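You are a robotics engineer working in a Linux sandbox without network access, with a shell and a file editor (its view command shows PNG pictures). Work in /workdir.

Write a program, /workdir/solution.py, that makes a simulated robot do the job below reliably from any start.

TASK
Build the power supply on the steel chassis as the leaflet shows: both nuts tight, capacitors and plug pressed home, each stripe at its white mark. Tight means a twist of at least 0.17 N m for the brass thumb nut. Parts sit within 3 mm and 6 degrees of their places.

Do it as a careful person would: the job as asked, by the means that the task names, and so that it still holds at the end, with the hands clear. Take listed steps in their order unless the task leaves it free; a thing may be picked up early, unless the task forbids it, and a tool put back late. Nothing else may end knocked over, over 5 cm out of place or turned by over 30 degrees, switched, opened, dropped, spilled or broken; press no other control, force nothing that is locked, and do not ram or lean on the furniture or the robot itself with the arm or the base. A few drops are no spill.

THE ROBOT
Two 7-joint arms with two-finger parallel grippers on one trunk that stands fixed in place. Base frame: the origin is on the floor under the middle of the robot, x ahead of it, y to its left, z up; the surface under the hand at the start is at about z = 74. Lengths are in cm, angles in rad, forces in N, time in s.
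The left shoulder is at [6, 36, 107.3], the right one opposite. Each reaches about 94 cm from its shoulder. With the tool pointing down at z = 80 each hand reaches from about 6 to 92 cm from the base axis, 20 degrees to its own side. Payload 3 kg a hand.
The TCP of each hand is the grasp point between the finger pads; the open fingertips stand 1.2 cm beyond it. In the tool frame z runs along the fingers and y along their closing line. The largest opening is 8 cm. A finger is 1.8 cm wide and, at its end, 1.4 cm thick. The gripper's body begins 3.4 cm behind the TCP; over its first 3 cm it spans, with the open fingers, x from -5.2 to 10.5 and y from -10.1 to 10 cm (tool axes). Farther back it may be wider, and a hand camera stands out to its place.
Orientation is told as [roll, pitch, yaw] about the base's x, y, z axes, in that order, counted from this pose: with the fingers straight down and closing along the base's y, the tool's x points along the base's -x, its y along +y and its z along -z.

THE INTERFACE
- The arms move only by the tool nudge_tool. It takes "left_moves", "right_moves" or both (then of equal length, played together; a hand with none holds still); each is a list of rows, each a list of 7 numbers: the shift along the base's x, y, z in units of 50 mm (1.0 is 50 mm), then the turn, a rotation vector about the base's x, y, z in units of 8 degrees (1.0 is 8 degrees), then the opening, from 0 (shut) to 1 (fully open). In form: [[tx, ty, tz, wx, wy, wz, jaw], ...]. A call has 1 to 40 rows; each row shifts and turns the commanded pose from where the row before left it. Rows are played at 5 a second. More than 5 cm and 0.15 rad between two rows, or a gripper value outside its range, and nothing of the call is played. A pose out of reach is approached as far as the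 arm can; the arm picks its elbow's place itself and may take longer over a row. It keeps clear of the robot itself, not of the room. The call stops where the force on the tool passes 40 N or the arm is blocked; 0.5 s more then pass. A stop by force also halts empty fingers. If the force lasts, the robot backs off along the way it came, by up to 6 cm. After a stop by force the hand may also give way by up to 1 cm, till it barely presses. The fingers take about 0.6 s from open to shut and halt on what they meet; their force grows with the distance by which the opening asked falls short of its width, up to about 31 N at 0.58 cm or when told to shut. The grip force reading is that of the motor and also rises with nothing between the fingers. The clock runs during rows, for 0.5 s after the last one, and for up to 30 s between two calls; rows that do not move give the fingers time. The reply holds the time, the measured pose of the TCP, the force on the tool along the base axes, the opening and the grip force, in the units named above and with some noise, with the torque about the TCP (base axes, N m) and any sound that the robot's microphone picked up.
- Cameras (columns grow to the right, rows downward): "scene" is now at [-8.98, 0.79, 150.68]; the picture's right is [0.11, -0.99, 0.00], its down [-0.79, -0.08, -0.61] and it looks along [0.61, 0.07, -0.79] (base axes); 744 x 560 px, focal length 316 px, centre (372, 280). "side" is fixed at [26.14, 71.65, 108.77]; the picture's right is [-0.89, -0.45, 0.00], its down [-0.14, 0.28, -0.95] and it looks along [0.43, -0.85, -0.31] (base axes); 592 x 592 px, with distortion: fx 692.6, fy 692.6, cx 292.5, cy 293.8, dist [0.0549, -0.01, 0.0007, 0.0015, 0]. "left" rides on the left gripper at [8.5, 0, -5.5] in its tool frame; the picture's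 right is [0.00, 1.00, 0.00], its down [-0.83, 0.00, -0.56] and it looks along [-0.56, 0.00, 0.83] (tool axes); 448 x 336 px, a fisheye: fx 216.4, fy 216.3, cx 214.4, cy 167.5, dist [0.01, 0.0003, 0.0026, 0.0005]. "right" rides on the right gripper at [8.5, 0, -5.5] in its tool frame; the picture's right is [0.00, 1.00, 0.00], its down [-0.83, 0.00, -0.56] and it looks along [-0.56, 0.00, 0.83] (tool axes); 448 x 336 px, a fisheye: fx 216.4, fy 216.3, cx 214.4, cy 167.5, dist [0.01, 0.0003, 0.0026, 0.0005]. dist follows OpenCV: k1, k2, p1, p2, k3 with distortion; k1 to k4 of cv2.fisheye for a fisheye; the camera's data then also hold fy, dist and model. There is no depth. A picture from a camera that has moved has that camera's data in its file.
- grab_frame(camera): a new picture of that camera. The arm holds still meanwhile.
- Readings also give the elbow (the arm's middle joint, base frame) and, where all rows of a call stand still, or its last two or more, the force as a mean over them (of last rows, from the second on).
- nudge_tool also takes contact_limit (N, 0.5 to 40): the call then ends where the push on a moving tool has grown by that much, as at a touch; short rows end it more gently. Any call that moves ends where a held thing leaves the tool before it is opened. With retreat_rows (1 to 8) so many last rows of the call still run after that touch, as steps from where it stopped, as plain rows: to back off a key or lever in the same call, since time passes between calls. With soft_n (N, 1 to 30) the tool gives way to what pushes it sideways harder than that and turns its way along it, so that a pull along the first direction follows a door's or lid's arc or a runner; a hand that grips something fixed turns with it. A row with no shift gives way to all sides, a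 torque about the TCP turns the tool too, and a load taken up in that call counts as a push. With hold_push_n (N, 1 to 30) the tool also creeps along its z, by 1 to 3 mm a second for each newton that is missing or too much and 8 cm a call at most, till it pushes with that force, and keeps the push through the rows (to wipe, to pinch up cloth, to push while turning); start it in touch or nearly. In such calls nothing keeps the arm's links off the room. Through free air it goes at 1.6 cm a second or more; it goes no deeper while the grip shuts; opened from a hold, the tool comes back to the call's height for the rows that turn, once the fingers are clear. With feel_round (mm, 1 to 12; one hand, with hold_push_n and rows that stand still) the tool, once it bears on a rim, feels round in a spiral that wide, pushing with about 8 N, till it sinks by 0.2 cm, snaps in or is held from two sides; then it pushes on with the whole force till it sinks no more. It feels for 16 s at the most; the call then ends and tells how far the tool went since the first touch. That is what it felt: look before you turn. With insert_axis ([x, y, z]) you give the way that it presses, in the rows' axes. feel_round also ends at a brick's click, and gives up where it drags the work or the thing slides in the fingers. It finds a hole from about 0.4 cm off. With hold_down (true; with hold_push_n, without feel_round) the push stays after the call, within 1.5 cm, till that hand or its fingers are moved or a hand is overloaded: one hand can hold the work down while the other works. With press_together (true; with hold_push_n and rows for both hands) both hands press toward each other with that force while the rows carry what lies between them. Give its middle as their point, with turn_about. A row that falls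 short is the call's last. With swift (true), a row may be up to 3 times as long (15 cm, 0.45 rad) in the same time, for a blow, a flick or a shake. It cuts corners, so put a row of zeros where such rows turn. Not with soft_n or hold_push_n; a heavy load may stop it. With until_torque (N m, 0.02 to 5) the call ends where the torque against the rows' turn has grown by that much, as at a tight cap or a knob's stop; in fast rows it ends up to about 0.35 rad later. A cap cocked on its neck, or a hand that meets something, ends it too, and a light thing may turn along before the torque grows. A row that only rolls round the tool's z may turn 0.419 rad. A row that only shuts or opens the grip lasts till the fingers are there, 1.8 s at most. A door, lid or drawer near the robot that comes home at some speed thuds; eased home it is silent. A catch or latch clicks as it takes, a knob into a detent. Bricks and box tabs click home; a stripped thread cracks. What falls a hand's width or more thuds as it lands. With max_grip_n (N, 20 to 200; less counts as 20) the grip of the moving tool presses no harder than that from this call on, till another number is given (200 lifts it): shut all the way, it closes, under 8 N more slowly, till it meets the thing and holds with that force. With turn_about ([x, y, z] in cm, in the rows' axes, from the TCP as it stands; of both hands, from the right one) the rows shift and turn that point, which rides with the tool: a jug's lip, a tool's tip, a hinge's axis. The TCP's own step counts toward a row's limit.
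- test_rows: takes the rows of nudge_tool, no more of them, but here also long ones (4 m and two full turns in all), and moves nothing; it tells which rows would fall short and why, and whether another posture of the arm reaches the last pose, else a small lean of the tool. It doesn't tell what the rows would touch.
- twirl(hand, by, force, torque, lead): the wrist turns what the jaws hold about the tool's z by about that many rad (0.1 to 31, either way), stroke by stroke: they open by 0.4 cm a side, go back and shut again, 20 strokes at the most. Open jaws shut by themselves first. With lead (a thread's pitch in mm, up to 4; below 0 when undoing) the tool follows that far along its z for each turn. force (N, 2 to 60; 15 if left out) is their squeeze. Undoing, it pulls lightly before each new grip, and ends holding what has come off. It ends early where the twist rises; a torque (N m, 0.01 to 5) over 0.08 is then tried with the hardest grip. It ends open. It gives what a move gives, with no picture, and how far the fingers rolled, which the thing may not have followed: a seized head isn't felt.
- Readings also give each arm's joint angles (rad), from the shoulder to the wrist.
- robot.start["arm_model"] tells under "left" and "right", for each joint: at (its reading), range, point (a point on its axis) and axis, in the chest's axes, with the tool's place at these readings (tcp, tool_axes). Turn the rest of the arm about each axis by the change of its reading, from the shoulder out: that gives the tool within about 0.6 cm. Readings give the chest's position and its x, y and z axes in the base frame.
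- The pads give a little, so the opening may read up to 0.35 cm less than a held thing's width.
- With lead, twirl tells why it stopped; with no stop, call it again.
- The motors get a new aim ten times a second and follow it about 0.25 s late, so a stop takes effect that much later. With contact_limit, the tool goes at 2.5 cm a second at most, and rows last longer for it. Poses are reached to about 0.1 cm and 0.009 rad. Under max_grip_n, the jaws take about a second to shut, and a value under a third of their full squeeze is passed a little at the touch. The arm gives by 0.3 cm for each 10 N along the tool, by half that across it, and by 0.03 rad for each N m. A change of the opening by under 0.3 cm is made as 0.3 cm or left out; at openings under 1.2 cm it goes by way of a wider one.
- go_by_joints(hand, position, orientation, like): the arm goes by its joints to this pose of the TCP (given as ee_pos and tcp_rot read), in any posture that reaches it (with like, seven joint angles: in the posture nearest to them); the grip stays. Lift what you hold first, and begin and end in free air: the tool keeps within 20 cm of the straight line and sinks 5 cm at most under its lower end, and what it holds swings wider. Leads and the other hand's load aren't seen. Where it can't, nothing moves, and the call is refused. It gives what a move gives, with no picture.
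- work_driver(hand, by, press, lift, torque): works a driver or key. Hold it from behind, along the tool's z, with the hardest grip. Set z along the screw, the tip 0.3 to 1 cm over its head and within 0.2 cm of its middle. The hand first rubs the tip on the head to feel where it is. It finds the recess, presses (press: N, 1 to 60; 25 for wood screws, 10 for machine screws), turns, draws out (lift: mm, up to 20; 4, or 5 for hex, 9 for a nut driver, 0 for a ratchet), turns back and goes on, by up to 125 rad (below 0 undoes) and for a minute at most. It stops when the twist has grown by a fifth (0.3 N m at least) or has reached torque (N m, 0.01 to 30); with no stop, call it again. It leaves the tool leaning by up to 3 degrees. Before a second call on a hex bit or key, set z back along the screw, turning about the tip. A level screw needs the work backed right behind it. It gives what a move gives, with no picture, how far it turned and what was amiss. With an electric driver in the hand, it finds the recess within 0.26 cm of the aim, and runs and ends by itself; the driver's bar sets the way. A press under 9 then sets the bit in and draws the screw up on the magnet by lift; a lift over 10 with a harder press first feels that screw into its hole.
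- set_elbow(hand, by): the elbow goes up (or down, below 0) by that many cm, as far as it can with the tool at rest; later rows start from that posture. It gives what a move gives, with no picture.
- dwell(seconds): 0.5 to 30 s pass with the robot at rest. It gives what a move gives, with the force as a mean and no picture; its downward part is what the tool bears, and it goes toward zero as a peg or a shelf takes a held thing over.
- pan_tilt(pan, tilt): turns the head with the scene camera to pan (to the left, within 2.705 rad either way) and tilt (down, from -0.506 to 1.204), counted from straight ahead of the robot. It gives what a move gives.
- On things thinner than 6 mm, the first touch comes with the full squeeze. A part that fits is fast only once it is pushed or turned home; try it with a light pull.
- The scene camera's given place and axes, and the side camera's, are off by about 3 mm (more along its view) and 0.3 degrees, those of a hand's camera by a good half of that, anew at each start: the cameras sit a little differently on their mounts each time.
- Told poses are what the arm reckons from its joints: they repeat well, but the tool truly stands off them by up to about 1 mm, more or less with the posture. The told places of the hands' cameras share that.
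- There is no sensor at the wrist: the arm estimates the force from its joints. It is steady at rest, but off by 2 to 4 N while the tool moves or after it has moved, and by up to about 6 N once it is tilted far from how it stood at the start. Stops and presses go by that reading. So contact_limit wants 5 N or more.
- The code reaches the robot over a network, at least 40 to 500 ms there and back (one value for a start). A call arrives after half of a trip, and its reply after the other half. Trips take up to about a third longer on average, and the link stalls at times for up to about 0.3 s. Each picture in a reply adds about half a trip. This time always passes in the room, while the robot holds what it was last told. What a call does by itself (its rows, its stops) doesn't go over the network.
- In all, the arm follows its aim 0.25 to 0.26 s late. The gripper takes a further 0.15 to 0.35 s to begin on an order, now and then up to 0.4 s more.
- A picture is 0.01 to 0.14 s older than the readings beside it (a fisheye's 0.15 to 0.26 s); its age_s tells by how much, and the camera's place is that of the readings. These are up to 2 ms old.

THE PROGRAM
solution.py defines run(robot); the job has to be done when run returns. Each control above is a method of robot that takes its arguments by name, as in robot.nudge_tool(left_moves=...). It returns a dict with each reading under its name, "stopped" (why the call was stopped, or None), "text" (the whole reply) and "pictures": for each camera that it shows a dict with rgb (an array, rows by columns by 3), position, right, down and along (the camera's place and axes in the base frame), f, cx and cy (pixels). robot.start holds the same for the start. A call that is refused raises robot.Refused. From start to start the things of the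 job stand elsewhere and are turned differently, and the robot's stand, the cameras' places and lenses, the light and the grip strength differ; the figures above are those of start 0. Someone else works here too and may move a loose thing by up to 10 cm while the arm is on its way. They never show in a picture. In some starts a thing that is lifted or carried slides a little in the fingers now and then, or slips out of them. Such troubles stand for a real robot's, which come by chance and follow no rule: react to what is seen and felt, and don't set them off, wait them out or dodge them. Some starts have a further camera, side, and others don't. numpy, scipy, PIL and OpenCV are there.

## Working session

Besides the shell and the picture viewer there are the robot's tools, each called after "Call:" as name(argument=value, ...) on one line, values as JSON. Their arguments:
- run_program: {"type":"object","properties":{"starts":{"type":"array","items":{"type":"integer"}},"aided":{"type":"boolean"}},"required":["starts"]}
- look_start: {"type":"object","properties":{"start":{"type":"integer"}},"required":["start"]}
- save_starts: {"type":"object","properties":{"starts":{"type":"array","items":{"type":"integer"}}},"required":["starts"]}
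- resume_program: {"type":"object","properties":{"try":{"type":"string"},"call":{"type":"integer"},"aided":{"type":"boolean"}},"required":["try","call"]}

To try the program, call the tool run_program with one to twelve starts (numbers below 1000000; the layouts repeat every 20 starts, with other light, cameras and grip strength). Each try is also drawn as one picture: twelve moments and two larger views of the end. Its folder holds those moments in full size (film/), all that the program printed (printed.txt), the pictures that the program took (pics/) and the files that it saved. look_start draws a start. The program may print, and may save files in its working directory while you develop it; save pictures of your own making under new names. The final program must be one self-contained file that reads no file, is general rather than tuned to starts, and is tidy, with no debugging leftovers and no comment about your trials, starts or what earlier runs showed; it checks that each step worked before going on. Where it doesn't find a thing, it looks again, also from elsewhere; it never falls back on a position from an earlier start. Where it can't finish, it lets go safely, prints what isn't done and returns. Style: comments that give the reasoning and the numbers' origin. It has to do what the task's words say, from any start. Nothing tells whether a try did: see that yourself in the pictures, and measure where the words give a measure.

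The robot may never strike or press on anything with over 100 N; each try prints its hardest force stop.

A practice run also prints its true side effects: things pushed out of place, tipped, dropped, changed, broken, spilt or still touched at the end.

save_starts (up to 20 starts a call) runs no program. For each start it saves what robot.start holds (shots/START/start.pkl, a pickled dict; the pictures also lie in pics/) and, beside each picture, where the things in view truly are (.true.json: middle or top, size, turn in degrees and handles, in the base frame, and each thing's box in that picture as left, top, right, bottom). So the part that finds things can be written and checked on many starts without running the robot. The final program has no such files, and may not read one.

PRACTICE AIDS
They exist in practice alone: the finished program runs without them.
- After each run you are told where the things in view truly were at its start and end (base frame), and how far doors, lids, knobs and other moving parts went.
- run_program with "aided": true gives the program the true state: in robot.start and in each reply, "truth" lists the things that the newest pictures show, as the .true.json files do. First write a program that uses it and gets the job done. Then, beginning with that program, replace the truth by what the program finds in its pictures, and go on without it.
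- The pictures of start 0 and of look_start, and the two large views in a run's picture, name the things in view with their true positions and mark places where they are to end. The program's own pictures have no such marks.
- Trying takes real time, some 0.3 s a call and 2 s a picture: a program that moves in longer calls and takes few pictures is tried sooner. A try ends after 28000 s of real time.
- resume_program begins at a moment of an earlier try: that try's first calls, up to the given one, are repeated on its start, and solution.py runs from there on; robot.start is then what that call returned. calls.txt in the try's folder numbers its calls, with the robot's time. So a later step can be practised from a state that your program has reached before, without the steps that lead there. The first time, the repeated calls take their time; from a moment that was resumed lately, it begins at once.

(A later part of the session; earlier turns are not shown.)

```bash
cd /workdir && ls && wc -l src/*.py && cat src/00_head.py src/40_arm.py
```

```text
dev
old
pics
runs
shots
solution.py
src
start0
tmp
    15 src/00_head.py
   131 src/10_geometry.py
   122 src/20_shapes.py
   131 src/25_kinds.py
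   351 src/30_vision.py
   246 src/40_arm.py
   274 src/50_finding.py
   204 src/60_bench.py
   305 src/70_planning.py
   510 src/80_job.py
  2289 total
"""Build the power supply on the steel chassis.

The leaflet's order: rubber disc, transformer, rubber disc and steel disc over the long stud; heat
sink and rectifier over the short one; both thumb nuts, tight; the two capacitors, each with its
stripe at the white mark; the plug.

Holes leave a millimetre or two of play, which is less than the cameras' told places are good for.
So the program uses the hand cameras only, calibrates them on the circuit board, and finds each
thing by fitting a drawing of its shape to the pictures. It keeps a map of heights, against which it
plans every grip and every way. A part that lies on its side is first stood up, one with pins in the
wooden block. Each part is watched in the fingers, felt into its seat and measured there before the
next is fetched. If anything is amiss, the hands let go and rise, what is in doubt is looked for
anew, and the step is tried again in another way.
"""


# ---------------------------------------------------------------------------- the arms

EMPTY = 0.1     # jaws that are shut on nothing read less than this
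TABLE = 74.0    # about; each hand measures it in its own reckoning when its camera is calibrated
TABLE_DEPTH = 60        # from its front to the wall
WRIST = 0, 0, -25, 1    # in the tool's axes
HULL = np.vstack([corners(solid) for solid in body_solids()])


def attitude(yaw, lean=0.0, roll=0.0):
    """The tool turned about the vertical and leaning about its closing line."""
    return turn(z=yaw) @ turn(x=roll) @ turn(y=lean) @ DOWN


def yaw_of(tool):
    return heading(tool, 1) - np.pi / 2


class Chain:
    """An arm's joints, to foresee how it will stand at a pose."""

    def __init__(self, start, side):
        model = start["arm_model"][side]
        chest = raised(shift(*start["chest position"]), -TABLE)
        chest[:3, :3] = np.transpose(start["chest axes"])
        self.rest, self.limits = np.array(model["at"]), np.array(model["range"])
        self.points = apply(chest, model["point"])
        self.axes = model["axis"] @ chest[:3, :3].T
        tool = shift(*model["tcp"])
        tool[:3, :3] = Rotation.from_matrix(np.transpose(model["tool_axes"])).as_matrix()
        self.tool = chest @ tool
        self.joints, self.wall = self.rest, np.inf

    def forward(self, joints):
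        """The tool's pose, and a point on each joint with its axis."""
        turns = Rotation.from_rotvec(self.axes * (joints - self.rest)[:, None]).as_matrix()
        moved, points, axes = np.eye(4), [], []
        for point, axis, rotation in zip(self.points, self.axes, turns):
            points.append(apply(moved, point))
            axes.append(moved[:3, :3] @ axis)
            moved[:3, :3] = moved[:3, :3] @ rotation
            moved[:3, 3] = points[-1] - moved[:3, :3] @ point
        return moved @ self.tool, np.array(points), np.array(axes)

    def follow(self, joints, poses):
        """The joints after passing through the poses with the least motion, or None."""
        scale = np.array([0.03] * 3 + [1] * 3)      # a radian counts as much as a link's length
        for pose in [*poses, *poses[-1:] * 4]:
            tool, points, axes = self.forward(joints)
            miss = scale * difference(pose, tool)
            effect = scale * np.hstack([np.cross(axes, tool[:3, 3] - points), axes])
            joints = joints + effect @ np.linalg.solve(effect.T @ effect + 1e-3 * np.eye(6), miss)
        return joints if norm(miss) < 0.01 else None

    def slack(self, joints):
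        """The yaw that would bring the last joint to the middle of its range."""
        return (self.limits[6].mean() - joints[6]) * np.sign(self.axes[6, 2])

    def middle_yaw(self, pose):
        """The tool's yaw at this place that has the last joint in the middle of its range."""
        def bearing(tool):
            x, y, _ = tool[:3, 3] - self.points[0]
            return np.arctan2(y, x)
        return wrap(yaw_of(self.tool)) + bearing(pose) - bearing(self.tool) + self.slack(self.rest)

    def coordinates(self, pose):
        """Place, yaw, lean and roll. The yaw is counted so that it never passes the wrist's stops;
        half a turn off the middle, it counts to the side to which the wrist is wound now."""
        yaw, roll, lean = Rotation.from_matrix((pose @ DOWN)[:3, :3]).as_euler("ZXY")
        middle = self.middle_yaw(pose) - 0.15 * self.slack(self.joints)
        return np.r_[pose[:3, 3], middle + wrap(yaw - middle), lean, roll]

    def line(self, start, end, stride, swing=0.13):
        """Poses from start to end, at most stride cm and swing rad apart. The way bows out where
        the wrist would pass within 32 cm of the shoulder, for from 24 cm the elbow folds no farther;
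        and it keeps the hand 4 cm off the wall, even if it then ends short."""
        start, end = self.coordinates(start), self.coordinates(end)
        count = max(norm((end - start)[:3]) / stride, norm((end - start)[3:]) / swing, 1)
        while True:
            poses = np.array([placed(attitude(*step[3:]), step[:3])
                              for step in np.linspace(start, end, int(np.ceil(count)) + 1)])
            wrists = (poses @ WRIST)[:, :2] - self.points[0, :2]
            reach = norm(wrists, axis=1)
            poses[:, :2, 3] += wrists * np.maximum(min(32, reach[0], reach[-1]) / reach - 1, 0)[:, None]
            overshoot = poses[:, 0, 3] + (poses[:, 0, :3] @ HULL.T).max(1) + 4 - self.wall
            poses[:, 0, 3] -= np.maximum(overshoot - max(overshoot[0], 0), 0)
            excess = norm(np.diff(poses[:, :3, 3], axis=0), axis=1).max() / stride
            if excess < 1.01:
                return list(poses[1:])
            count *= excess


class Setback(Exception):
    """A step went wrong in a way that a new look and another try may mend."""


class OutOfReach(Setback):
    """A setback that another posture of the arm may mend."""

    def __init__(self):
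        super().__init__("the arm fell short")


class Mishap(Setback):
    """A setback by which things near the hand may have been moved."""


class Hand:
    """One arm with its gripper and camera."""

    ROW_UNITS = np.array([5] * 3 + [8 * DEG] * 3)

    def __init__(self, robot, side):
        self.robot, self.side, self.table = robot, side, TABLE
        self.chain = Chain(robot.start, side)
        # Its load; that part's pose in the tool's axes; a view, and that pose, as it was gripped.
        self.part = self.held = self.as_gripped = None
        self.read(robot.start)
        self.jaw = FULL_OPENING
        self.mount = inv(raised(self.pose, TABLE)) @ told_camera(robot.start["pictures"][side])
        self.parked = False

    def read(self, reply):
        position, angles, self.force, self.moment, self.chain.joints = (
            np.array(reply[f"{self.side}_{name}"])
            for name in ("ee_pos", "tcp_rot", "wrist_force", "moment", "joint angles"))
        self.pose = raised(shift(*position), -self.table) @ turn(*angles) @ DOWN
        self.opening = reply[f"{self.side}_width"]
        self.reply = reply
        if self.part:
            self.part.pose = self.pose @ self.held
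        return reply["stopped"] or ""

    def play(self, poses, **options):
        """Pass through the poses, a row for each. Tells whether it stopped early."""
        for first in range(0, len(poses), 40):
            way = [self.pose, *poses[first:first + 40]]
            rows = [[*(difference(b, a) / self.ROW_UNITS).round(5).tolist(), self.jaw / FULL_OPENING]
                    for a, b in zip(way, way[1:])]
            stopped = self.read(self.robot.nudge_tool(**{f"{self.side}_moves": rows}, **options))
            if self.part and (self.opening < EMPTY or "left the tool" in stopped):
                raise Mishap(f"the {self.part.kind.name} slipped out")
            if stopped or not self.is_at(way[-1], 2):
                return bool(stopped)
        return False

    def move(self, *targets, stride=3.0, **options):
        """Go straight from target to target; a last row stands still, so that the arm is at rest."""
        poses = [self.pose]
        for target in targets:
            poses += self.chain.line(poses[-1], target, stride)
        return self.play(poses[1:] + poses[-1:], **options)

    def stand(self, rows=2, **options):
        return self.play([self.pose] * rows, **options)

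    def set_jaws(self, opening):
        self.jaw = min(float(opening), FULL_OPENING)
        self.stand(3)

    def rest(self, seconds):
        self.read(self.robot.dwell(seconds=seconds))

    def look(self):
        """A picture is up to 0.26 s older than the readings, so the arm has to rest first."""
        self.rest(0.5)
        picture = self.robot.grab_frame(camera=self.side)["pictures"][self.side]
        return View(picture, self.side, self.pose, self.mount, self.opening)

    def is_at(self, target, within=0.5):
        miss = difference(target, self.pose)
        return norm(miss[:3]) < within and norm(miss[3:]) < 0.06

    def approach(self, target):
        """A slow move near things, which has to arrive; it would stop at a touch."""
        touched = all(self.move(target, stride=0.45, contact_limit=10) for _ in range(2))
        if not self.is_at(target):
            raise Mishap("the hand met something") if touched else OutOfReach()

    def settle(self, target, within=0.035):
        """The joints stick and leave the tool up to 1 mm off: shift it sideways till it is there."""
        for _ in range(5):
            miss = difference(target, self.pose)[:2]
            if norm(miss) < within:
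                break
            self.play([shift(*0.85 * miss, 0) @ self.pose])

    def lower(self, height, stride=0.15, limit=6):
        """Straight down till a touch. The force reading drifts on the way, so a stop counts only
        if a second one comes at the same place. Gives how far above the height it ends."""
        stopped = False
        for _ in range(3):
            start = self.pose
            drop = start[2, 3] - height
            steps = np.linspace(0, -drop, int(abs(drop) / stride) + 2)[1:]
            if stopped:     # it may bear on something already
                steps = np.r_[np.arange(-0.06, max(-drop, -0.31), -0.06), steps[steps < -0.35], -drop]
            stopped = self.play([raised(start, step) for step in steps], contact_limit=limit)
            if not stopped or start[2, 3] - self.pose[2, 3] < 0.1 or self.pose[2, 3] < height + 0.1:
                break
        return self.pose[2, 3] - height

    def feel(self, width, push):
        """Press down and feel round, in a spiral so many mm wide, for the way in."""
        self.stand(5, hold_push_n=push, feel_round=width, insert_axis=[0, 0, -1])

    def twirl(self, angle):
        """Run a nut down its M5 thread, whose pitch is 0.8 mm. Tells whether it came to a stop."""
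        stopped = self.read(self.robot.twirl(hand=self.side, by=angle, torque=0.25, lead=0.8))
        self.jaw = self.opening
        return bool(stopped)

    def wring(self):
        """Turn a nut on with the full grip, up to 0.3 N m, near which the pads slip. Gives the twist.

        The joints' friction adds about 0.1 N m to the reading, so that is first read with open
        jaws; and a reading scatters by 0.05 N m, so three in a row are averaged.
        """
        def twist():
            self.play([self.pose @ turn(z=angle) for angle in (0.025, 0.05)])
            return self.moment[2]

        self.move(self.pose @ turn(z=-1.1))
        idle = np.mean([twist() for _ in range(7)][2:])
        self.set_jaws(0)
        twists = []
        while len(twists) < 6 or len(twists) < 13 and np.mean(twists[-3:]) < 0.3:
            twists.append(twist() - idle)
        trace("wring", idle, np.array(twists))
        return np.convolve(twists, np.ones(3) / 3, "valid").max()

    def raise_elbow(self):
        """Turns of the tool let the arm's plane tip to the side, where reach and clearance are
        unknown. Tells whether that had to be mended."""
        tipped = abs(np.sin(self.chain.joints[1:3]).prod()) > 0.22
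        if tipped:
            self.read(self.robot.set_elbow(hand=self.side, by=30))
        return tipped

    def unwind(self, pose):
        """Go by the joints to a pose with the tool down, into the posture that the plans foresee."""
        like = self.chain.follow(self.chain.rest, self.chain.line(self.chain.tool, pose, 5))
        self.read(self.robot.go_by_joints(
            hand=self.side, position=raised(pose, self.table)[:3, 3].tolist(), orientation=[0, 0, 0],
            like=(self.chain.rest if like is None else like).tolist()))
```

```bash
cd /workdir && cat src/70_planning.py
```

```text
# ---------------------------------------------------------------------------- planning

@lru_cache(maxsize=None)
def hand_points(shut, opened):
    """Points on the fingers from one opening to the other, and on the rest of the hand."""
    return cloud(finger_solids(shut) + finger_solids(opened), 0.65), cloud(body_solids(), 1.3)


class Room:
    """How high the bench is everywhere, with a margin. A hand that is clear of that is also
    clear all the way up, and all the way down to there."""

    def __init__(self, bench, but=None, margin=0.0):
        self.heights = bench.heights(but)
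        # From 7 cm beside the mat on lie the neighbours' leads and cardboard, up to 1.3 cm high.
        litter = 1.3 * ~spread_out(bench.mat, 5 / CELL).any(0)
        self.for_body = spread_out(np.maximum(self.heights, litter), 3 + margin / CELL) + 0.25 + margin
        self.for_fingers = spread_out(self.heights, 1 + margin / CELL) + 0.12 + margin

    @staticmethod
    def depth(heights, points, poses):
        points = points @ poses[:, :3, :3].transpose(0, 2, 1) + poses[:, None, :3, 3]
        return (heights[cells(points)] - points[..., 2]).max(1)

    def lack(self, poses, shut, opened, load=None):
        """By how much the hand, with the points of its load, is too low at each of the poses."""
        poses = np.reshape(poses, (-1, 4, 4))
        fingers, body = hand_points(round(shut, 1), round(opened, 1))
        fingers = fingers if load is None else np.vstack([fingers, load])
        return np.maximum(self.depth(self.for_fingers, fingers, poses),
                          self.depth(self.for_body, body, poses))

    def free_spots(self, mat, count):
        """The places on the mat that are farthest from everything, within easy reach, and rather
        not by the wall, nor by the table's front, over which a part might roll."""
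        free = cv2.distanceTransform((self.heights <= 0).astype(np.uint8), cv2.DIST_L2, 5) * CELL
        inland = cv2.distanceTransform(mat.astype(np.uint8), cv2.DIST_L2, 5) * CELL
        worth = np.minimum(free, 12) - 0.08 * norm(MAP - [48, -8], axis=-1) - 99 * (inland < 4)
        depth = MAP[..., 0] - MAP[mat][:, 0].min()
        worth -= np.maximum(0.3 * (10 - depth), 0) + np.maximum(depth - 32, 0)
        worth[free < 4] = -99     # the heat sink reaches 3.6 cm from its middle
        for _ in range(count):
            cell = np.unravel_index(worth.argmax(), worth.shape)
            if worth[cell] > -50:
                yield shift(*MAP[cell], 0)
            worth[norm(MAP - MAP[cell], axis=-1) < 7] = -99


def holds(kind, grips, pose, leans):
    """The ways to grip a part as it rests, with a level closing line: grip and tool pose."""
    for grip in grips:
        if grip.line and abs(pose[2, :3] @ grip.line) > 0.3:
            continue
        line, point = grip.heading(pose), apply(pose, grip.point)
        if grip.line == Z:      # on the part's ends, the fingertips have to stay above its pins
            point[2] = apply(pose, kind.pins)[:, 2].max() + 1.3
        yaws = (heading(pose) + np.arange(0, FULL_TURN - 0.01, 0.5 / max(grip.width, 2)) if line is None
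                else line + grip.askew + np.array([-0.5, 0.5]) * np.pi)
        for yaw, lean in product(yaws, leans):
            yield grip, placed(attitude(yaw, lean * DEG), point) @ shift(0, grip.aside, 0)


def allowed_drop(kind):
    """The fingertips may reach below a low part, which then sinks the last bit by itself."""
    return 0.7 if kind in DISCS else 0.4 if kind in (RECTIFIER, NUT) else 0


def lean_and_roll(pose):
    return np.arctan2(pose[2, 0], -pose[2, 2]), np.arcsin(np.clip(pose[2, 1], -1, 1))


def strain(hand, room, poses):
    """How awkward the arm stands at the poses, which it passes in turn; inf where it cannot."""
    chain, cost = hand.chain, 0.0
    joints, last = chain.rest, chain.tool
    for pose in poses:
        way = chain.line(last, pose, 8, 0.3)
        joints, last = chain.follow(joints, way), pose
        if joints is None or apart(way[-1], pose) > 0.01:
            return np.inf
        to_stop = np.minimum(joints - chain.limits[:, 0], chain.limits[:, 1] - joints)
        to_stop[3] = min(to_stop[3], joints[3] - 0.6)      # a straight elbow cannot feel or steer
        to_stop[4:] -= 0.15                                # the wrist's angles are less well foreseen
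        wrist = chain.forward(joints)[1][5]
        shell = wrist + 7.5 * np.array([[0, 0, -1], [1, 0, 0], [0.7, 0, -0.7], [0, -0.7, -0.7]])
        if to_stop.min() < 0.07 or (room.for_body[cells(shell)] > shell[:, 2]).any():
            return np.inf
        cost += (0.2 / (to_stop + 0.03)).sum() + (norm((wrist - chain.points[0])[:2]) / 65) ** 4
    return cost


# pick and place are poses of the tool; goal is that of the part.
Move = namedtuple("Move", "cost hand grip gap pick place goal")

LEANS = range(-35, 56, 5)     # farther, camera or socket would touch the table
RELEASE_GAP = 0.35


def fit_in(room, grip, pick, pose):
    """How far the tool has to stay above the pick, and the fingers' gap to the part as they come
    down: a good one if that costs no height. None if that leaves too little to grip."""
    lift, gap = min((max(room.lack(pick, grip.width, grip.span() + 2 * gap)[0], 0) - 0.1 * gap, gap)
                    for gap in (0.8, 0.35))
    lift += 0.1 * gap
    return (lift, gap) if grip.bite(grip.squeezed(raised(pick, lift), pose)) >= grip.least_bite() else None


def carries(room, kind, grips, pose, goals, leans):
    """Every grip by which a part can go from its pose to one of the goals."""
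    moves, drop = [], allowed_drop(kind)
    for grip, pick in holds(kind, grips, pose, leans):
        lean, roll = lean_and_roll((goals @ inv(grip.squeezed(pick, pose))).transpose(1, 2, 0))
        some = (abs(roll) < 0.3) & (-39 * DEG < lean) & (lean < 56 * DEG)
        fitting = some.any() and fit_in(room, grip, pick, pose)
        if not fitting:
            continue
        lift, gap = fitting
        pick = raised(pick, lift)
        held = grip.squeezed(pick, pose)
        places = goals[some] @ inv(held)
        lacks = np.maximum(room.lack(places, grip.width, grip.width + 2 * RELEASE_GAP) - drop, 0)
        for goal, place, lack, end_lean in zip(goals[some], places, lacks, lean[some]):
            higher = inv(place) @ raised(place, lack)
            bite = grip.bite(inv(higher) @ held)
            if bite >= grip.least_bite():
                cost = 3 * (0.9 - bite) + lift + lack - gap + grip.awkwardness()
                cost += 0.8 * abs(lean_and_roll(pick)[0]) + 1.2 * abs(end_lean)
                moves.append(Move(cost, None, grip, gap, pick @ higher, place @ higher, goal))
    return moves


def failed_before(part, hand, move):
    """How much speaks against a move because it is like those that went wrong."""
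    def alike(a, b):
        return apart(a, b) < 2 and norm(difference(a, b)[3:]) < 0.5

    return sum((0.25 + alike(move.pick, failed.pick) + 0.5 * alike(move.place, failed.place))
               * (1 + (hand is failed.hand)) for failed in part.failures if apart(move.pick, failed.pick) < 4)


def best_move(hands, room, moves, part, seat):
    """The move and hand that do best when the arm's posture is counted in, or None."""
    def rough_cost(hand, move):
        """The wrist's turn and the reach, which are quick to tell. A nut is run down in strokes
        of half a turn, for which the wrist best starts wound back by half of that."""
        ends, wound = (move.pick, move.place), 1.5 * (seat.way == "screw")
        twist = [hand.chain.coordinates(end)[3] - hand.chain.middle_yaw(end) - wound for end in ends]
        reach = [norm(end[:2, 3] - hand.chain.points[0, :2]) for end in ends]
        cost = 0.08 * np.square(twist).sum() + (max(reach) / 75) ** 4 + 0.5 * hand.parked
        return move.cost + cost + failed_before(part, hand, move)

    def within_reach(hand):
        """The roughly best moves that the hand can make; the farther down, the more are skipped."""
        ranked = sorted(moves, key=partial(rough_cost, hand))
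        for rank in np.unique(np.geomspace(8, 7 + len(moves), 40).round()) - 8 if moves else ():
            move = ranked[int(rank)]
            cost = strain(hand, room, [raised(move.pick, 5), move.pick, raised(move.place, 5), move.place])
            if cost < np.inf:
                yield move._replace(cost=rough_cost(hand, move) + cost / 2, hand=hand)

    return min((move for hand in hands for move in islice(within_reach(hand), 4)),
               key=lambda move: move.cost, default=None)


# Where a part is to go: its pose on a base (None for the table), how far above that it first
# meets a stud or the holes, and how it gets from there into place.
Seat = namedtuple("Seat", "base pose entry way")
TABLE_SEAT = Seat(None, None, 0, "lay")


def ways_round(pose, period):
    return np.array([pose @ turn(z=yaw) for yaw in np.arange(0, FULL_TURN - 0.01, period or np.pi / 12)])


class Planner:
    """Chooses the next move that brings a part nearer to its seat on the chassis."""

    def __init__(self, bench, hands, part, seat):
        self.bench, self.hands, self.part, self.kind, self.seat = bench, hands, part, part.kind, seat
        self.room = Room(bench, but=part)

    def grips(self, pose):
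        return self.kind.upturned_grips if tilt(pose) > 2.3 else self.kind.grips

    def best(self, pose, seats, leans, grips=None):
        """The best move to any of the seats, each given with its poses; and that seat."""
        found, grips = [], grips or [grip for grip in self.grips(pose) if not grip.makeshift]
        for seat, goals in seats:
            moves = carries(self.room, self.kind, grips, pose, goals, leans)
            found.append((best_move(self.hands, self.room, moves, self.part, seat), seat))
        return min((pair for pair in found if pair[0]), key=lambda pair: pair[0].cost, default=None)

    def on_table(self, rests, spots):
        """Free spots; one to which the part has been brought in vain comes last."""
        spots = sorted(self.room.free_spots(self.bench.mat, spots),
                       key=lambda spot: sum(apart(spot, pose) < 4 for pose in self.part.stopovers))
        return [(TABLE_SEAT, ways_round(spot, 0) @ rest) for spot in spots for rest in rests]

    def stands(self):
        """Where the part can stand upright; one with pins only in the block's holes."""
        if self.kind not in (CAPACITOR, PLUG):
            return self.on_table([np.eye(4)], 3)
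        block = self.bench.block
        rests, period = ((PLUG_REST,), FULL_TURN) if self.kind is PLUG else (CAPACITOR_RESTS, 0)
        rests = [shift(0, y, BLOCK_TOP) for y in rests]
        return [(Seat(block, rest, 0.7, "stand"), ways_round(block.pose @ rest, period)) for rest in rests
                if self.room.heights[cells((block.pose @ rest)[:3, 3])] < BLOCK_TOP + 1]

    def forward(self, pose):
        """A move to the seat; for a part that is not upright, one that rights it by a quarter turn."""
        if tilt(pose) < 0.3:
            goals = ways_round(self.seat.base.pose @ self.seat.pose, self.kind.period)
            lean = tilt(pose) / DEG
            return self.best(pose, [(self.seat, goals)], (0, lean, -lean) if self.kind.leans(pose) else (0,))
        if tilt(pose) < 1.8:
            return self.best(pose, self.stands(), LEANS)
        sides = [[rest for rest in rests if 1.3 < tilt(rest) < 1.8] for rests in (self.kind.rests, self.kind.tumbles)]
        return self.best(pose, self.on_table(sides[0] or sides[1], 3), LEANS)

    def overturn(self, pose):
        """A part that cannot be righted from one side gets onto the other by way of its top."""
        tops = [rest for rest in self.kind.tumbles if tilt(rest) > 3 and 1.3 < tilt(pose) < 1.8]
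        return self.best(pose, self.on_table(tops, 3), LEANS)

    def sideways(self, pose, then):
        """A move to a free spot, and a heading there, from which then() finds a move."""
        rest = resting(self.kind.solids, pose)
        if self.kind.leans(pose):
            rest = max([np.eye(4), *self.kind.rests, *self.kind.tumbles], key=lambda rest: rest[2, :3] @ pose[2, :3])
        grips = dict.fromkeys(grip for grip, pick in holds(self.kind, self.grips(pose), pose, LEANS)
                              if fit_in(self.room, grip, pick, pose))
        grips = sorted(grips, key=Grip.awkwardness)[:12]
        seats = self.on_table([rest], 20) if tilt(rest) > 0.3 else self.stands()
        for seat, goals in seats if grips else ():
            onward = [(then(goal), goal) for goal in goals[::2]]
            onward = sorted((plan[0].cost, number, goal) for number, (plan, goal) in enumerate(onward) if plan)
            for count in (3, len(onward)) if onward else ():
                goals = np.array([goal for *_, goal in onward[:count]])
                plan = self.best(pose, [(seat, goals)], LEANS, grips)
                if plan:
                    return plan
        return None

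    def shove(self, pose):
        """A push that brings a cornered part onto more level and open ground: with both fingertips,
        or with one of the open hand, which reaches farther into a corner."""
        points, heights = apply(pose, cloud(self.kind.solids, 0.4)), self.room.heights
        middle, with_part, moves = points.mean(0) * [1, 1, 0], Room(self.bench), []
        depth = MAP[..., 0] - self.bench.table_edge()
        allowed = self.bench.near_mat(3) & (depth > 7)

        def blocked(step):
            return (heights[cells(points + step)] > points[:, 2] + 0.25).sum()

        def cramped(point):
            """How uneven the ground is under the fingers, and under the whole hand."""
            distances = norm(MAP - point[:2], axis=-1)
            return 5 * heights[distances < 4.5].std() + 1.5 * heights[distances < 13].std()

        for bearing, length in product(np.arange(24) * FULL_TURN / 24, (2.5, 4, 6)):
            ahead, goal = turn(z=bearing)[:3, 0], middle + apply(turn(z=bearing), [length, 0, 0])
            if not allowed[cells(goal)] or any(blocked(ahead * far) > blocked(0) for far in np.arange(0, length, CELL)):
                continue
            # Toward the middle of the table's depth is safer, should the part roll on.
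            cost = cramped(goal) + 0.15 * abs(depth[cells(goal)] - 25)
            x, y, z = apply(turn(z=-bearing), points - middle).T
            for quarter, lean, finger in product(range(4), range(-20, 21, 10), (-1, 0, 1)):
                opening, half = abs(finger) * FULL_OPENING, np.roll((0.9, 0.75 if finger else 1.5), quarter)
                met = (abs(y) < half[1]) & (x < 0)
                tool = attitude(bearing + quarter * np.pi / 2, lean * DEG)
                way = [placed(tool, middle + ahead * (x[met].min() - half[0] + far)) @ shift(0, finger * 4.75, 0)
                       for far in np.linspace(-0.9, length, 8)]
                height = max(*self.room.lack(way, opening, opening), *with_part.lack(way[0], opening, opening))
                bite = z[met].max() - (height - 1.22)
                if bite > 0.15:
                    moves.append(Move(cost - 2 * min(bite, 0.5 + z.max() / 2) + abs(lean) * DEG, None, None,
                                      opening, raised(way[0], height), raised(way[-1], height), None))
        return best_move(self.hands, self.room, moves, self.part, TABLE_SEAT)

    def next_move(self, pose):
        plan = self.forward(pose)
        if plan and failed_before(self.part, plan[0].hand, plan[0]) < 4:
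            return plan
        plan = self.sideways(pose, self.forward) or plan
        if plan or any(rest[2, :3] @ pose[2, :3] > 0.9 for rest in self.kind.rests):
            return plan
        return self.overturn(pose) or self.sideways(pose, self.overturn)


def steps(chassis):
    """The leaflet's steps 2 to 9: what goes where on the chassis."""
    def on_stud(stud, z, way="thread"):
        return Seat(chassis, shift(*stud[:2], z), stud[2] - z, way)

    def on_board(y):
        return Seat(chassis, shift(0, y, BOARD_TOP), 0.7, "press")

    return [(RUBBER_DISC, on_stud(LONG_STUD, PLATE_TOP)), (TRANSFORMER, on_stud(LONG_STUD, 1.9)),
            (RUBBER_DISC, on_stud(LONG_STUD, 4.9)), (STEEL_DISC, on_stud(LONG_STUD, 5.2)),
            (SINK, on_stud(SHORT_STUD, PLATE_TOP)), (RECTIFIER, on_stud(SHORT_STUD, 1.8)),
            # The low nut goes first: the palm that turns it sweeps over the long stud.
            (NUT, on_stud(SHORT_STUD, 2.7, "screw")), (NUT, on_stud(LONG_STUD, 5.5, "screw")),
            *((CAPACITOR, on_board(y)) for y in CAPACITOR_SEATS), (PLUG, on_board(PLUG_SEAT))]
```

```bash
cd /workdir && cat src/80_job.py
```

```text
# ---------------------------------------------------------------------------- the job

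# A point in the tool's axes that the camera sees from 13 cm, only 15 degrees off the vertical,
# so that a doubt about its height hardly matters, and clear of anything that the fingers hold.
SIGHT = 5.1, 0, 7.1
TIGHT = 0.17    # N m, as the task asks


class Job:
    def __init__(self, robot):
        self.robot, self.bench = robot, Bench()
        self.hands = self.left, self.right = Hand(robot, "left"), Hand(robot, "right")
        self.setbacks, self.block_oriented = 0, False

    # ---- getting about

    def cross(self, hand, target, margin=1.2):
        """Up, across, and down to the target or as near above it as is clear of everything by the
        margin. Tells whether the hand got over the target."""
        room = Room(self.bench, but=hand.part, margin=margin)
        load = apply(hand.held, hand.part.kind.points) if hand.part else None

        def clear_heights(way):
            return room.lack(way, *sorted((hand.jaw, hand.opening)), load)

        def go(way):
            if hand.play(hand.chain.line(hand.pose, way[0], 1.5 if hand.part else 3.5) + way + way[-1:]):
                raise Mishap("the hand met something on its way")

        for _ in range(3):
            start = hand.pose
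            way = [at_height(start, 0), *hand.chain.line(at_height(start, 0), at_height(target, 0), 1, 0.1)]
            heights = clear_heights(way)
            if hand.part:
                # A load goes low and slowly, lest it bounce or roll far if it slips out. It climbs
                # at 45 degrees, and is up a row early because the arm cuts corners.
                heights[[0, -1]] = np.maximum(heights[[0, -1]], (start[2, 3], target[2, 3]))
                rows = np.arange(len(way))
                way = [at_height(way[row], (heights - np.maximum(abs(rows - row) - 1, 0)).max()) for row in rows]
            else:
                up, over = (at_height(end, max(end[2, 3], heights.max())) for end in (start, target))
                way = [up, *hand.chain.line(up, over, 3.5)]
            go(way)
            over = at_height(target, way[-1][2, 3])
            if not hand.raise_elbow() and (hand.is_at(over) or hand.is_at(start)):
                break
        arrived, height = hand.is_at(over), max(*clear_heights(at_height(hand.pose, 0)), target[2, 3])
        if height < hand.pose[2, 3] - 1:
            go([at_height(hand.pose, height)])
        return arrived

    def park(self, hand, unwind=False):
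        if not hand.parked:
            spot = placed(DOWN, [31, 60 if hand is self.left else -60, 25])
            if not self.cross(hand, spot) or unwind or abs(hand.chain.joints[2]) > 0.7:
                trace("UNWIND", hand, hand.chain.joints)
                hand.unwind(spot)
            hand.parked = True

    def travel(self, hand, target, **options):
        """Only one hand is over the mat at a time."""
        self.park(self.right if hand is self.left else self.left)
        hand.parked = False
        return self.cross(hand, target, **options)

    def come_down_to(self, hand, target):
        if not self.travel(hand, target):
            raise OutOfReach()
        hand.approach(target)

    # ---- looking

    def look_at(self, hand, point, yaw):
        tool = attitude(yaw)
        tool = hand.chain.line(hand.pose, placed(tool, point - apply(tool, SIGHT)), 5)[-1]     # short of the wall
        if not self.travel(hand, tool) and apart(hand.pose, tool) > 10:
            raise OutOfReach()
        return hand.look()

    def overlook(self, x, y, z=20):
        """A picture from high up, by the hand of that side."""
        hand = self.left if y > 2 else self.right
        hand.jaw = FULL_OPENING
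        self.travel(hand, placed(DOWN, [x, y, z]))
        return hand.look()

    def survey(self):
        """Map the bench and find every part. From 20 cm up a picture shows 25 cm each way well."""
        views = [self.overlook(x, y) for x, y in ((55, -28), (55, -7), (37, -7), (37, -28),
                                                  (37, 32), (37, 12), (55, 32), (55, 12))]
        foot = self.bench.map_surroundings(views)
        self.left.chain.wall = self.right.chain.wall = self.bench.table_edge() + TABLE_DEPTH
        if foot[0, 3] > 68:
            views += [self.overlook(foot[0, 3] - 5, y) for y in (20, 3)]
        self.bench.search(views, [self.bench.chassis])
        self.find_lost([self.bench.chassis])
        for hand in self.hands:
            table = hand.table
            self.calibrate(hand)
            for view in views:
                if view.side == hand.side:
                    view.camera = raised(view.tool, table - hand.table) @ hand.mount
        self.bench.search(views, self.bench.lost())
        self.bench.map_peg_board()
        return True

    def find_lost(self, things):
        """Look again, first where the things were last seen, then all over; each time from new places."""
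        def missing():
            return [thing for thing in things if thing.pose is None]

        places = [np.clip(thing.last_seen[:2, 3], [34, -36], [66, 40])
                  for thing in missing() if thing.last_seen is not None]
        ring = self.setbacks + np.arange(3) * FULL_TURN / 3
        rounds = [np.c_[x + 3 + 6 * np.cos(ring), y + 6 * np.sin(ring)] for x, y in places]
        rounds += [[(x, y + 3 * np.cos(ring[0])) for x in (35, 50, 65)] for y in (-32, -16, 0, 18, 36)]
        views = []
        for places in rounds:
            if missing():
                views += [self.overlook(x, y, 16) for x, y in places]
                self.bench.search(views, missing(), fallen=True, least=CONVINCING if places is rounds[-1] else SURE)
        if missing():
            raise Setback(f"the {missing()[0].kind.name} was not found")

    def calibrate(self, hand):
        """Find how the camera sits on the hand, and the table's height, by views of the board."""
        chassis, shots = self.bench.chassis, []
        hand.jaw = FULL_OPENING
        for yaw, lean in (110, 0), (45, 15), (45, -25), (-10, 0), (-100, 0):
            yaw = hand.chain.middle_yaw(chassis.pose) + yaw * DEG * (1 if hand is self.left else -1)
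            pose = placed(attitude(yaw, lean * DEG), apply(chassis.pose, [0, 0, 10]))
            if strain(hand, Room(self.bench), [pose]) < np.inf:
                self.travel(hand, pose)
                view = hand.look()
                shots.append((view, self.bench.measure_base(chassis, view, spread=[0.3, 0.3, 1, 0.02, 0.02, 0.02])))

        def misses(steps):
            mount, place = stepped(hand.mount, steps[:6]), stepped(chassis.pose, steps[6:])
            # The told mount is good to about 3 mm and 0.2 degrees, and the board is level.
            rows = [steps[:3] / 0.3, steps[3:6] / 0.003, steps[9:11] / 0.001]
            for view, found in shots:
                doubt = inv(found.information + 1e-3 * np.eye(6)) + np.diag([0.02] * 3 + [0.001] * 3) ** 2
                miss = difference(view.tool @ mount @ inv(view.camera) @ found.pose, place)
                rows.append(np.linalg.cholesky(inv(doubt)).T @ miss)
            return np.concatenate(rows)

        solution = least_squares(misses, np.zeros(12), loss="soft_l1", f_scale=2)
        pose = stepped(chassis.pose, solution.x[6:] * [1, 1, 1, 0, 0, 1])
        hand.mount = stepped(hand.mount, solution.x[:6])
        hand.table += pose[2, 3]
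        trace("cal", hand, solution.x[:6], pose[2, 3], solution.cost, len(shots))
        hand.read(hand.reply)
        self.bench.note(chassis, at_height(pose, 0))

    def locate(self, hand, seat, yaw):
        """Measure the seat's base in the posture in which the hand is to work on it."""
        point = seat.pose[:3, 3] if seat.base is self.bench.block else (0, 0, BOARD_TOP)
        view = self.look_at(hand, apply(seat.base.pose, point), yaw)
        if hand.part:
            self.check_hold(hand, view)
        self.bench.measure_base(seat.base, view)

    def orient_block(self):
        """From afar the block looks much the same both ways round."""
        block = self.bench.block
        hand = self.left if block.pose[1, 3] > 2 else self.right
        hand.jaw = FULL_OPENING
        views = [self.look_at(hand, apply(block.pose, [0, y, BLOCK_TOP]), 0) for y in (-4, 4)]
        views = [self.bench.staged(view, block, block.pose) for view in views]
        fits = [[fit_print(BLOCK, [fit_outline(BLOCK, pose, view), pose], view) for view in views]
                for pose in ways_round(at_height(block.pose, 0), np.pi)]
        trace("block", *[np.array([f.share, f.gain]) for both in fits for f in both])
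        block.pose = max(fits, key=lambda both: sum(found.gain for found in both))[0].pose
        self.block_oriented = True

    # ---- picking up

    def pick(self, part, move):
        """Grip the part as planned, after a look from above and one from close by."""
        def unmoved(pose):
            if can_roll(kind, pose):    # the stripe may be underneath, and does not matter yet
                pose = nearest_alike(pose, planned, 0)
            change = difference(pose, planned)
            if norm(change[:2]) > 0.8 or norm(change[3:]) > 0.2:
                raise Setback(f"the {kind.name} has moved")
            return pose

        hand, grip, planned, kind = move.hand, move.grip, part.pose, part.kind
        hold = inv(planned) @ move.pick
        hand.jaw = min(grip.span() + 2 * move.gap, FULL_OPENING)
        views = [self.look_at(hand, apply(planned, kind.middle), yaw_of(move.pick))]
        pose = unmoved(self.bench.measure(part, views, [planned]))
        self.come_down_to(hand, raised(pose @ hold, 3))
        views.append(hand.look())
        pose = unmoved(self.bench.measure(part, views, [part.pose], rise=0.02))
        hand.approach(raised(pose @ hold, 0.5))
        hand.settle(pose @ hold, 0.07)
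        # For a thin part on a bare top the fingertips have to go right down to that top.
        deeper = 0.4 if grip.bite(inv(hold)) < 0.3 else 0
        if hand.lower((pose @ hold)[2, 3] - deeper) > 0.3 + deeper:
            raise Mishap(f"the fingers do not get down by the {kind.name}")
        hand.set_jaws(grip.span() + 0.1)     # pads that meet a part at full speed can tip it
        hand.set_jaws(0)
        trace("shut", hand, difference(hand.pose, pose @ hold))
        if not grip.width - 0.5 < hand.opening < grip.span() + 0.2:
            self.bench.note(part, None)
            raise Setback(f"the fingers missed the {kind.name}")
        hand.part, hand.held = part, grip.squeezed(hand.pose, pose)
        hand.as_gripped = self.bench.staged(hand.look(), part, pose), hand.held
        trace("grip", part, part.pose)
        hand.move(raised(hand.pose, 1.5), stride=0.4)
        if hand.opening < grip.width - 0.5:
            raise Mishap(f"the {kind.name} has tipped in the fingers")

    def check_hold(self, hand, view):
        """Follow the part if it slides in the fingers. Tells whether it has since the last look."""
        (first_view, held), view = hand.as_gripped, self.bench.staged(view, hand.part, hand.part.pose)
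        if (view.covered | first_view.covered).sum() > 0.4 * view.outline(hand.part.kind.solids, hand.part.pose).sum():
            return False
        slide, found, unmoved = track_slide(hand.part.kind.solids, held, first_view, view)
        if found > unmoved + 0.08:
            held = slide @ held
        change = difference(held, hand.held)
        trace("SLID" if found > unmoved + 0.08 else "hold", hand.part, hand.pose @ held, found, unmoved, *[change][:int(change.any())])
        # In another light half of the edges are still found; a third, if a shiny part was tipped.
        if found < (0.35 if abs(tilt(first_view.tool @ held) - tilt(hand.part.pose)) < 1 else 0.25):
            raise Setback(f"the {hand.part.kind.name} has turned in the fingers")
        hand.held = held
        hand.read(hand.reply)
        return norm(change[:3]) > 0.1

    # ---- putting down

    def aim(self, hand, grip, goal, entry):
        """Bring the part to just above where it meets its seat. Gives the tool's pose at the seat."""
        room = Room(self.bench, but=hand.part, margin=-0.25)
        for attempt in range(3):
            seated = goal @ inv(hand.held)
            lack = room.lack(seated, grip.width, grip.width)[0] - allowed_drop(hand.part.kind)
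            if lack > 0:
                trace("lack", lack)
                raise Setback(f"there is no room to set the {hand.part.kind.name} down as it is held")
            if attempt:
                hand.approach(raised(seated, entry + 0.5))
            else:
                self.come_down_to(hand, raised(seated, entry + 0.7))
            if not self.check_hold(hand, hand.look()):
                break
        hand.approach(raised(seated, entry + 0.25))
        hand.settle(seated)
        return seated

    def feel_in(self, hand, seated, width, push):
        """Feel for the way in. A part that sinks far from the aim has only slipped off the stud."""
        hand.feel(width, push)
        trace("felt", hand, inv(hand.pose[:3, :3]) @ difference(hand.pose, seated)[:3])
        return apart(hand.pose, seated) < 0.45

    def lay(self, hand, seated, entry):
        hand.lower(seated[2, 3] - 0.4)
        return True

    def stand(self, hand, seated, entry):
        if hand.lower(seated[2, 3] - 0.1) > 0.4:
            self.feel_in(hand, seated, 3, 6)
        return hand.pose[2, 3] < seated[2, 3] + 0.4

    def thread(self, hand, seated, entry):
        tip = seated[2, 3] + entry
        if hand.lower(tip - 0.45) > 0.2 and not self.feel_in(hand, seated, 3, 6):
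            return False
        if hand.pose[2, 3] > tip - 0.25:
            return False
        hand.lower(seated[2, 3] + 0.05, stride=0.22)
        return True

    def screw(self, hand, seated, entry):
        """Start the nut by a turn and a half."""
        tip = seated[2, 3] + entry
        if hand.lower(tip - 0.5) > 0.35 and not self.feel_in(hand, seated, 3, 8):
            return False
        trace("nut on", hand, hand.pose[2, 3] - tip)
        hand.part = None
        hand.twirl(3 * np.pi)
        return True

    def press(self, hand, seated, entry):
        """Start the pins in their holes; the pads would slide down the part from about 25 N on.
        A part that has reached the board is not lifted again, for the chassis might come along."""
        if hand.lower(seated[2, 3] + 0.2) > entry + 0.3:
            return False
        trace("pins on", hand, hand.pose[2, 3] - seated[2, 3])
        self.feel_in(hand, seated, 2, 18)
        return True

    def let_go(self, hand):
        hand.part = None
        if hand.jaw == 0:
            hand.set_jaws(hand.opening + 2 * RELEASE_GAP + 0.2)     # the pads spring back by 0.2
        hand.move(raised(hand.pose, 3), stride=0.5)

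    def inspect(self, hand, part, seat, guesses, yaw):
        """Measure how the part has come to lie, from close by and from above."""
        views = [hand.look(), self.look_at(hand, apply(part.pose, part.kind.middle), yaw)]
        if seat.base is self.bench.chassis:
            self.locate(hand, seat, yaw)
        self.bench.measure(part, views, guesses, rise=0.1, tip=0.03 * (seat.way == "press"))

    def carry(self, part, move, seat):
        hand, goal = move.hand, move.goal
        trace("move", part, move, seat)
        if seat.base:
            on_base = inv(seat.base.pose) @ goal
            hand.jaw = FULL_OPENING
            self.locate(hand, seat, yaw_of(move.place))
        self.pick(part, move)
        part.bound_for = goal
        for attempt in range(3):
            if seat.base:
                if attempt:
                    self.locate(hand, seat, yaw_of(move.place))
                goal = seat.base.pose @ on_base
            seated = self.aim(hand, move.grip, goal, seat.entry)
            if getattr(self, seat.way)(hand, seated, seat.entry):
                break
            trace("AGAIN", hand)
            hand.move(at_height(hand.pose, seated[2, 3] + seat.entry + 1), stride=0.4)
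        else:
            raise Setback(f"the {part.kind.name} does not go in")
        trace("down", hand, inv(hand.pose[:3, :3]) @ difference(hand.pose, seated)[:3])
        guesses = [shift(*difference(hand.pose, seated)[:2], 0) @ goal, part.pose]
        self.let_go(hand)
        self.inspect(hand, part, seat, guesses, yaw_of(seated))

    # ---- making fast

    def reach_for(self, part, seat, height, opening):
        """Bring a hand to just above this height over the seat. Gives the hand, and its pose there."""
        def there(tool):
            return placed(tool, apply(seat.base.pose @ seat.pose, [0, 0, height]))

        room, poses = Room(self.bench, but=part), ways_round(there(DOWN), 0)
        moves = [Move(max(lack, -1), None, None, 0, pose, pose, None)
                 for pose, lack in zip(poses, room.lack(poses, opening, opening)) if lack < 0.2]
        move = best_move(self.hands, room, moves, part, seat)
        if not move:
            raise Setback(f"there is no room to work on the {part.kind.name}")
        part.failures.append(move)      # should this have to be done again, then another way
        move.hand.jaw = opening
        self.locate(move.hand, seat, yaw_of(move.pick))
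        self.come_down_to(move.hand, raised(there(move.pick), 1))
        return move.hand, there(move.pick)

    def tighten(self, nut, seat):
        """A new grip, right on the stud's axis, keeps the turning from dragging the chassis."""
        height = nut.pose[2, 3] - seat.pose[2, 3] + nut.kind.grips[0].point[2] + 0.1
        hand, pose = self.reach_for(nut, seat, height, 3.6)
        hand.settle(pose)
        hand.lower(pose[2, 3])
        for _ in range(4):
            if hand.twirl(31):
                break
        trace("twirl", hand, hand.pose[2, 3] - pose[2, 3])
        twist = hand.wring()
        self.let_go(hand)
        self.inspect(hand, nut, seat, [seat.base.pose @ seat.pose, nut.pose], yaw_of(pose))
        if twist < TIGHT + 0.03 or nut.pose[2, 3] > seat.pose[2, 3] + 0.25:
            raise Setback("the nut is not tight yet")

    def press_home(self, part, seat):
        """Press with the shut fingertips, harder than the stiffest fit of 25 N needs."""
        hand, home = self.reach_for(part, seat, part.kind.points[:, 2].max() + 1.2, 0)
        hand.lower(home[2, 3] - 0.3)
        trace("top", hand, hand.pose[2, 3] - home[2, 3])
        if hand.pose[2, 3] < home[2, 3] + seat.entry + 0.1:
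            hand.move(raised(home, -1.1), stride=0.045, contact_limit=30)   # slowly, lest it slam home
        trace("top", hand, hand.pose[2, 3] - home[2, 3])
        proud = hand.pose[2, 3] - home[2, 3]
        hand.move(raised(home, 3), stride=0.5)
        part.misfit, part.pressed = proud > 0.5 and part.pressed, True
        self.inspect(hand, part, seat, [seat.base.pose @ seat.pose, part.pose], yaw_of(home))
        # Pins that have not snapped in hold it up by over 0.3 cm; touch and sight have to agree.
        if max(abs(proud), part.pose[2, 3] - seat.pose[2, 3]) > 0.2:
            raise Setback(f"the {part.kind.name} is not home yet")

    # ---- the steps

    def advance(self, part, seat):
        """One move that brings the part nearer to its seat. Tells whether there was room for one."""
        if seat.way == "press" and tilt(part.pose) > 0.3 and not self.block_oriented:
            self.orient_block()
        part.pose = self.bench.grounded(part)
        plan = Planner(self.bench, self.hands, part, seat).next_move(part.pose)
        if plan:
            part.failures.append(plan[0])
            self.carry(part, *plan)
            part.failures.pop()
            part.stopovers.append(part.pose)
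            part.misfit = part.pressed = False
        return bool(plan)

    def dislodge(self, part, seat):
        """Push a part that no grip gets at, if there is room for that. It then has to be found anew."""
        move = Planner(self.bench, self.hands, part, seat).shove(part.pose)
        if move:
            trace("SHOVE", part, part.pose, move.pick[:3, 3], move.place[:3, 3])
            part.failures.append(move)
            move.hand.jaw = move.gap
            self.come_down_to(move.hand, move.pick)
            move.hand.move(move.place, stride=0.25, contact_limit=10)
            move.hand.move(raised(move.hand.pose, 3), stride=0.5)
        self.bench.note(part, None)

    def stand_up(self, part, seat):
        """Makes a move toward having the part upright; tells when no more can be done about that."""
        return tilt(part.pose) < 0.3 or not self.advance(part, seat)

    def install(self, kind, seat):
        """Does the next thing toward having a part of this kind on the seat; tells when it is."""
        goal = seat.base.pose @ seat.pose
        part = min((thing for thing in self.bench.loose() if thing.kind is kind),
                   key=lambda thing: (tilt(thing.pose) > 0.3, apart(thing.pose, goal)))
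        miss = inv(goal) @ part.pose
        askew = max(abs(wrap(heading(miss), kind.period)) if kind.period else 0, tilt(miss))
        if norm(miss[:3, 3]) < 1.5: trace("seated?", miss[:3, 3], askew / DEG)
        # What is yet to be made fast stands higher, and its thread or its pins will still align it.
        make_fast = {"screw": self.tighten, "press": self.press_home}.get(seat.way)
        allowed = (0.6, 0.3 + seat.entry, 20 * DEG) if make_fast else (0.3, 0.3, 5 * DEG)
        if part.misfit or np.greater((norm(miss[:2, 3]), abs(miss[2, 3]), askew), allowed).any():
            if not self.advance(part, seat):
                self.dislodge(part, seat)
                raise Setback(f"there is no room to grip the {kind.name}")
            return False
        if make_fast:
            make_fast(part, seat)
        part.seat, part.pose = seat.pose, seat.base.pose @ seat.pose
        return True

    def withdraw(self):
        for hand in self.hands:
            self.park(hand)
        return True

    # ---- setbacks

    def put_back(self, hand):
        """Set the held part down where it came from, minding that it may hang lower than is known.
        A disc, which might miss its peg, goes on the mat; aslant, so that it cannot stay on edge."""
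        view, held = hand.as_gripped
        tool = view.tool @ held @ inv(hand.held)
        if hand.part.kind in DISCS:
            spot = next(Room(self.bench, but=hand.part).free_spots(self.bench.mat, 1), tool)
            tool = placed(attitude(yaw_of(tool), 0.15, 0.15), spot[:3, 3] + [0, 0, 1.5])
        hand.move(raised(hand.pose, 1.5), stride=0.4)
        self.travel(hand, tool, margin=3)
        hand.lower(tool[2, 3] - 0.3)

    def recover(self, setback):
        """Hands empty and up. What was held, or may have been moved, has to be found anew."""
        self.setbacks, self.block_oriented = self.setbacks + 1, False
        for hand in (hand for hand in self.hands if not hand.parked):
            hand.rest(1)
            doubtful = [thing for thing in self.bench.loose() if thing is hand.part
                        or isinstance(setback, Mishap) and apart(thing.pose, hand.pose) < 15]
            if hand.part and hand.opening > EMPTY:
                with suppress(Setback):
                    self.put_back(hand)
            self.let_go(hand)
            for thing in doubtful:
                self.bench.note(thing, None)
            if isinstance(setback, OutOfReach):
                with suppress(Setback, self.robot.Refused):
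                    self.park(hand, unwind=True)

    def persist(self, step, needed=()):
        """Repeat a step till it tells that it is done. The needed things are first found, if lost."""
        allowed = self.setbacks + 7
        for _ in range(20):
            try:
                self.find_lost(needed)
                if step():
                    return True
            # A fit to a picture that shows nothing like the thing can also break down.
            except (Setback, self.robot.Refused, ValueError, IndexError, cv2.error) as setback:
                print(f"Setback: {setback}.")
                self.recover(setback)
                if self.setbacks > allowed:
                    break
        return False

    def build(self):
        todo, things = steps(self.bench.chassis), self.bench.things
        going = self.persist(self.survey)
        while todo and going:
            kind, seat = todo[0]
            if seat.way == "press":
                # Righting a part takes room, of which there is most before the board is filled.
                for part in sorted(self.bench.loose(), key=lambda thing: thing.pose[0, 3]):
                    self.persist(partial(self.stand_up, part, seat), things)
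            going = skip(11 - len(todo)) or self.persist(partial(self.install, kind, seat), things)
            if going:
                todo.pop(0)
        self.persist(self.withdraw)
        print("Not fitted: " + ", ".join(kind.name for kind, _ in todo) if todo else "The power supply is built.")


def run(robot):
    Job(robot).build()
```

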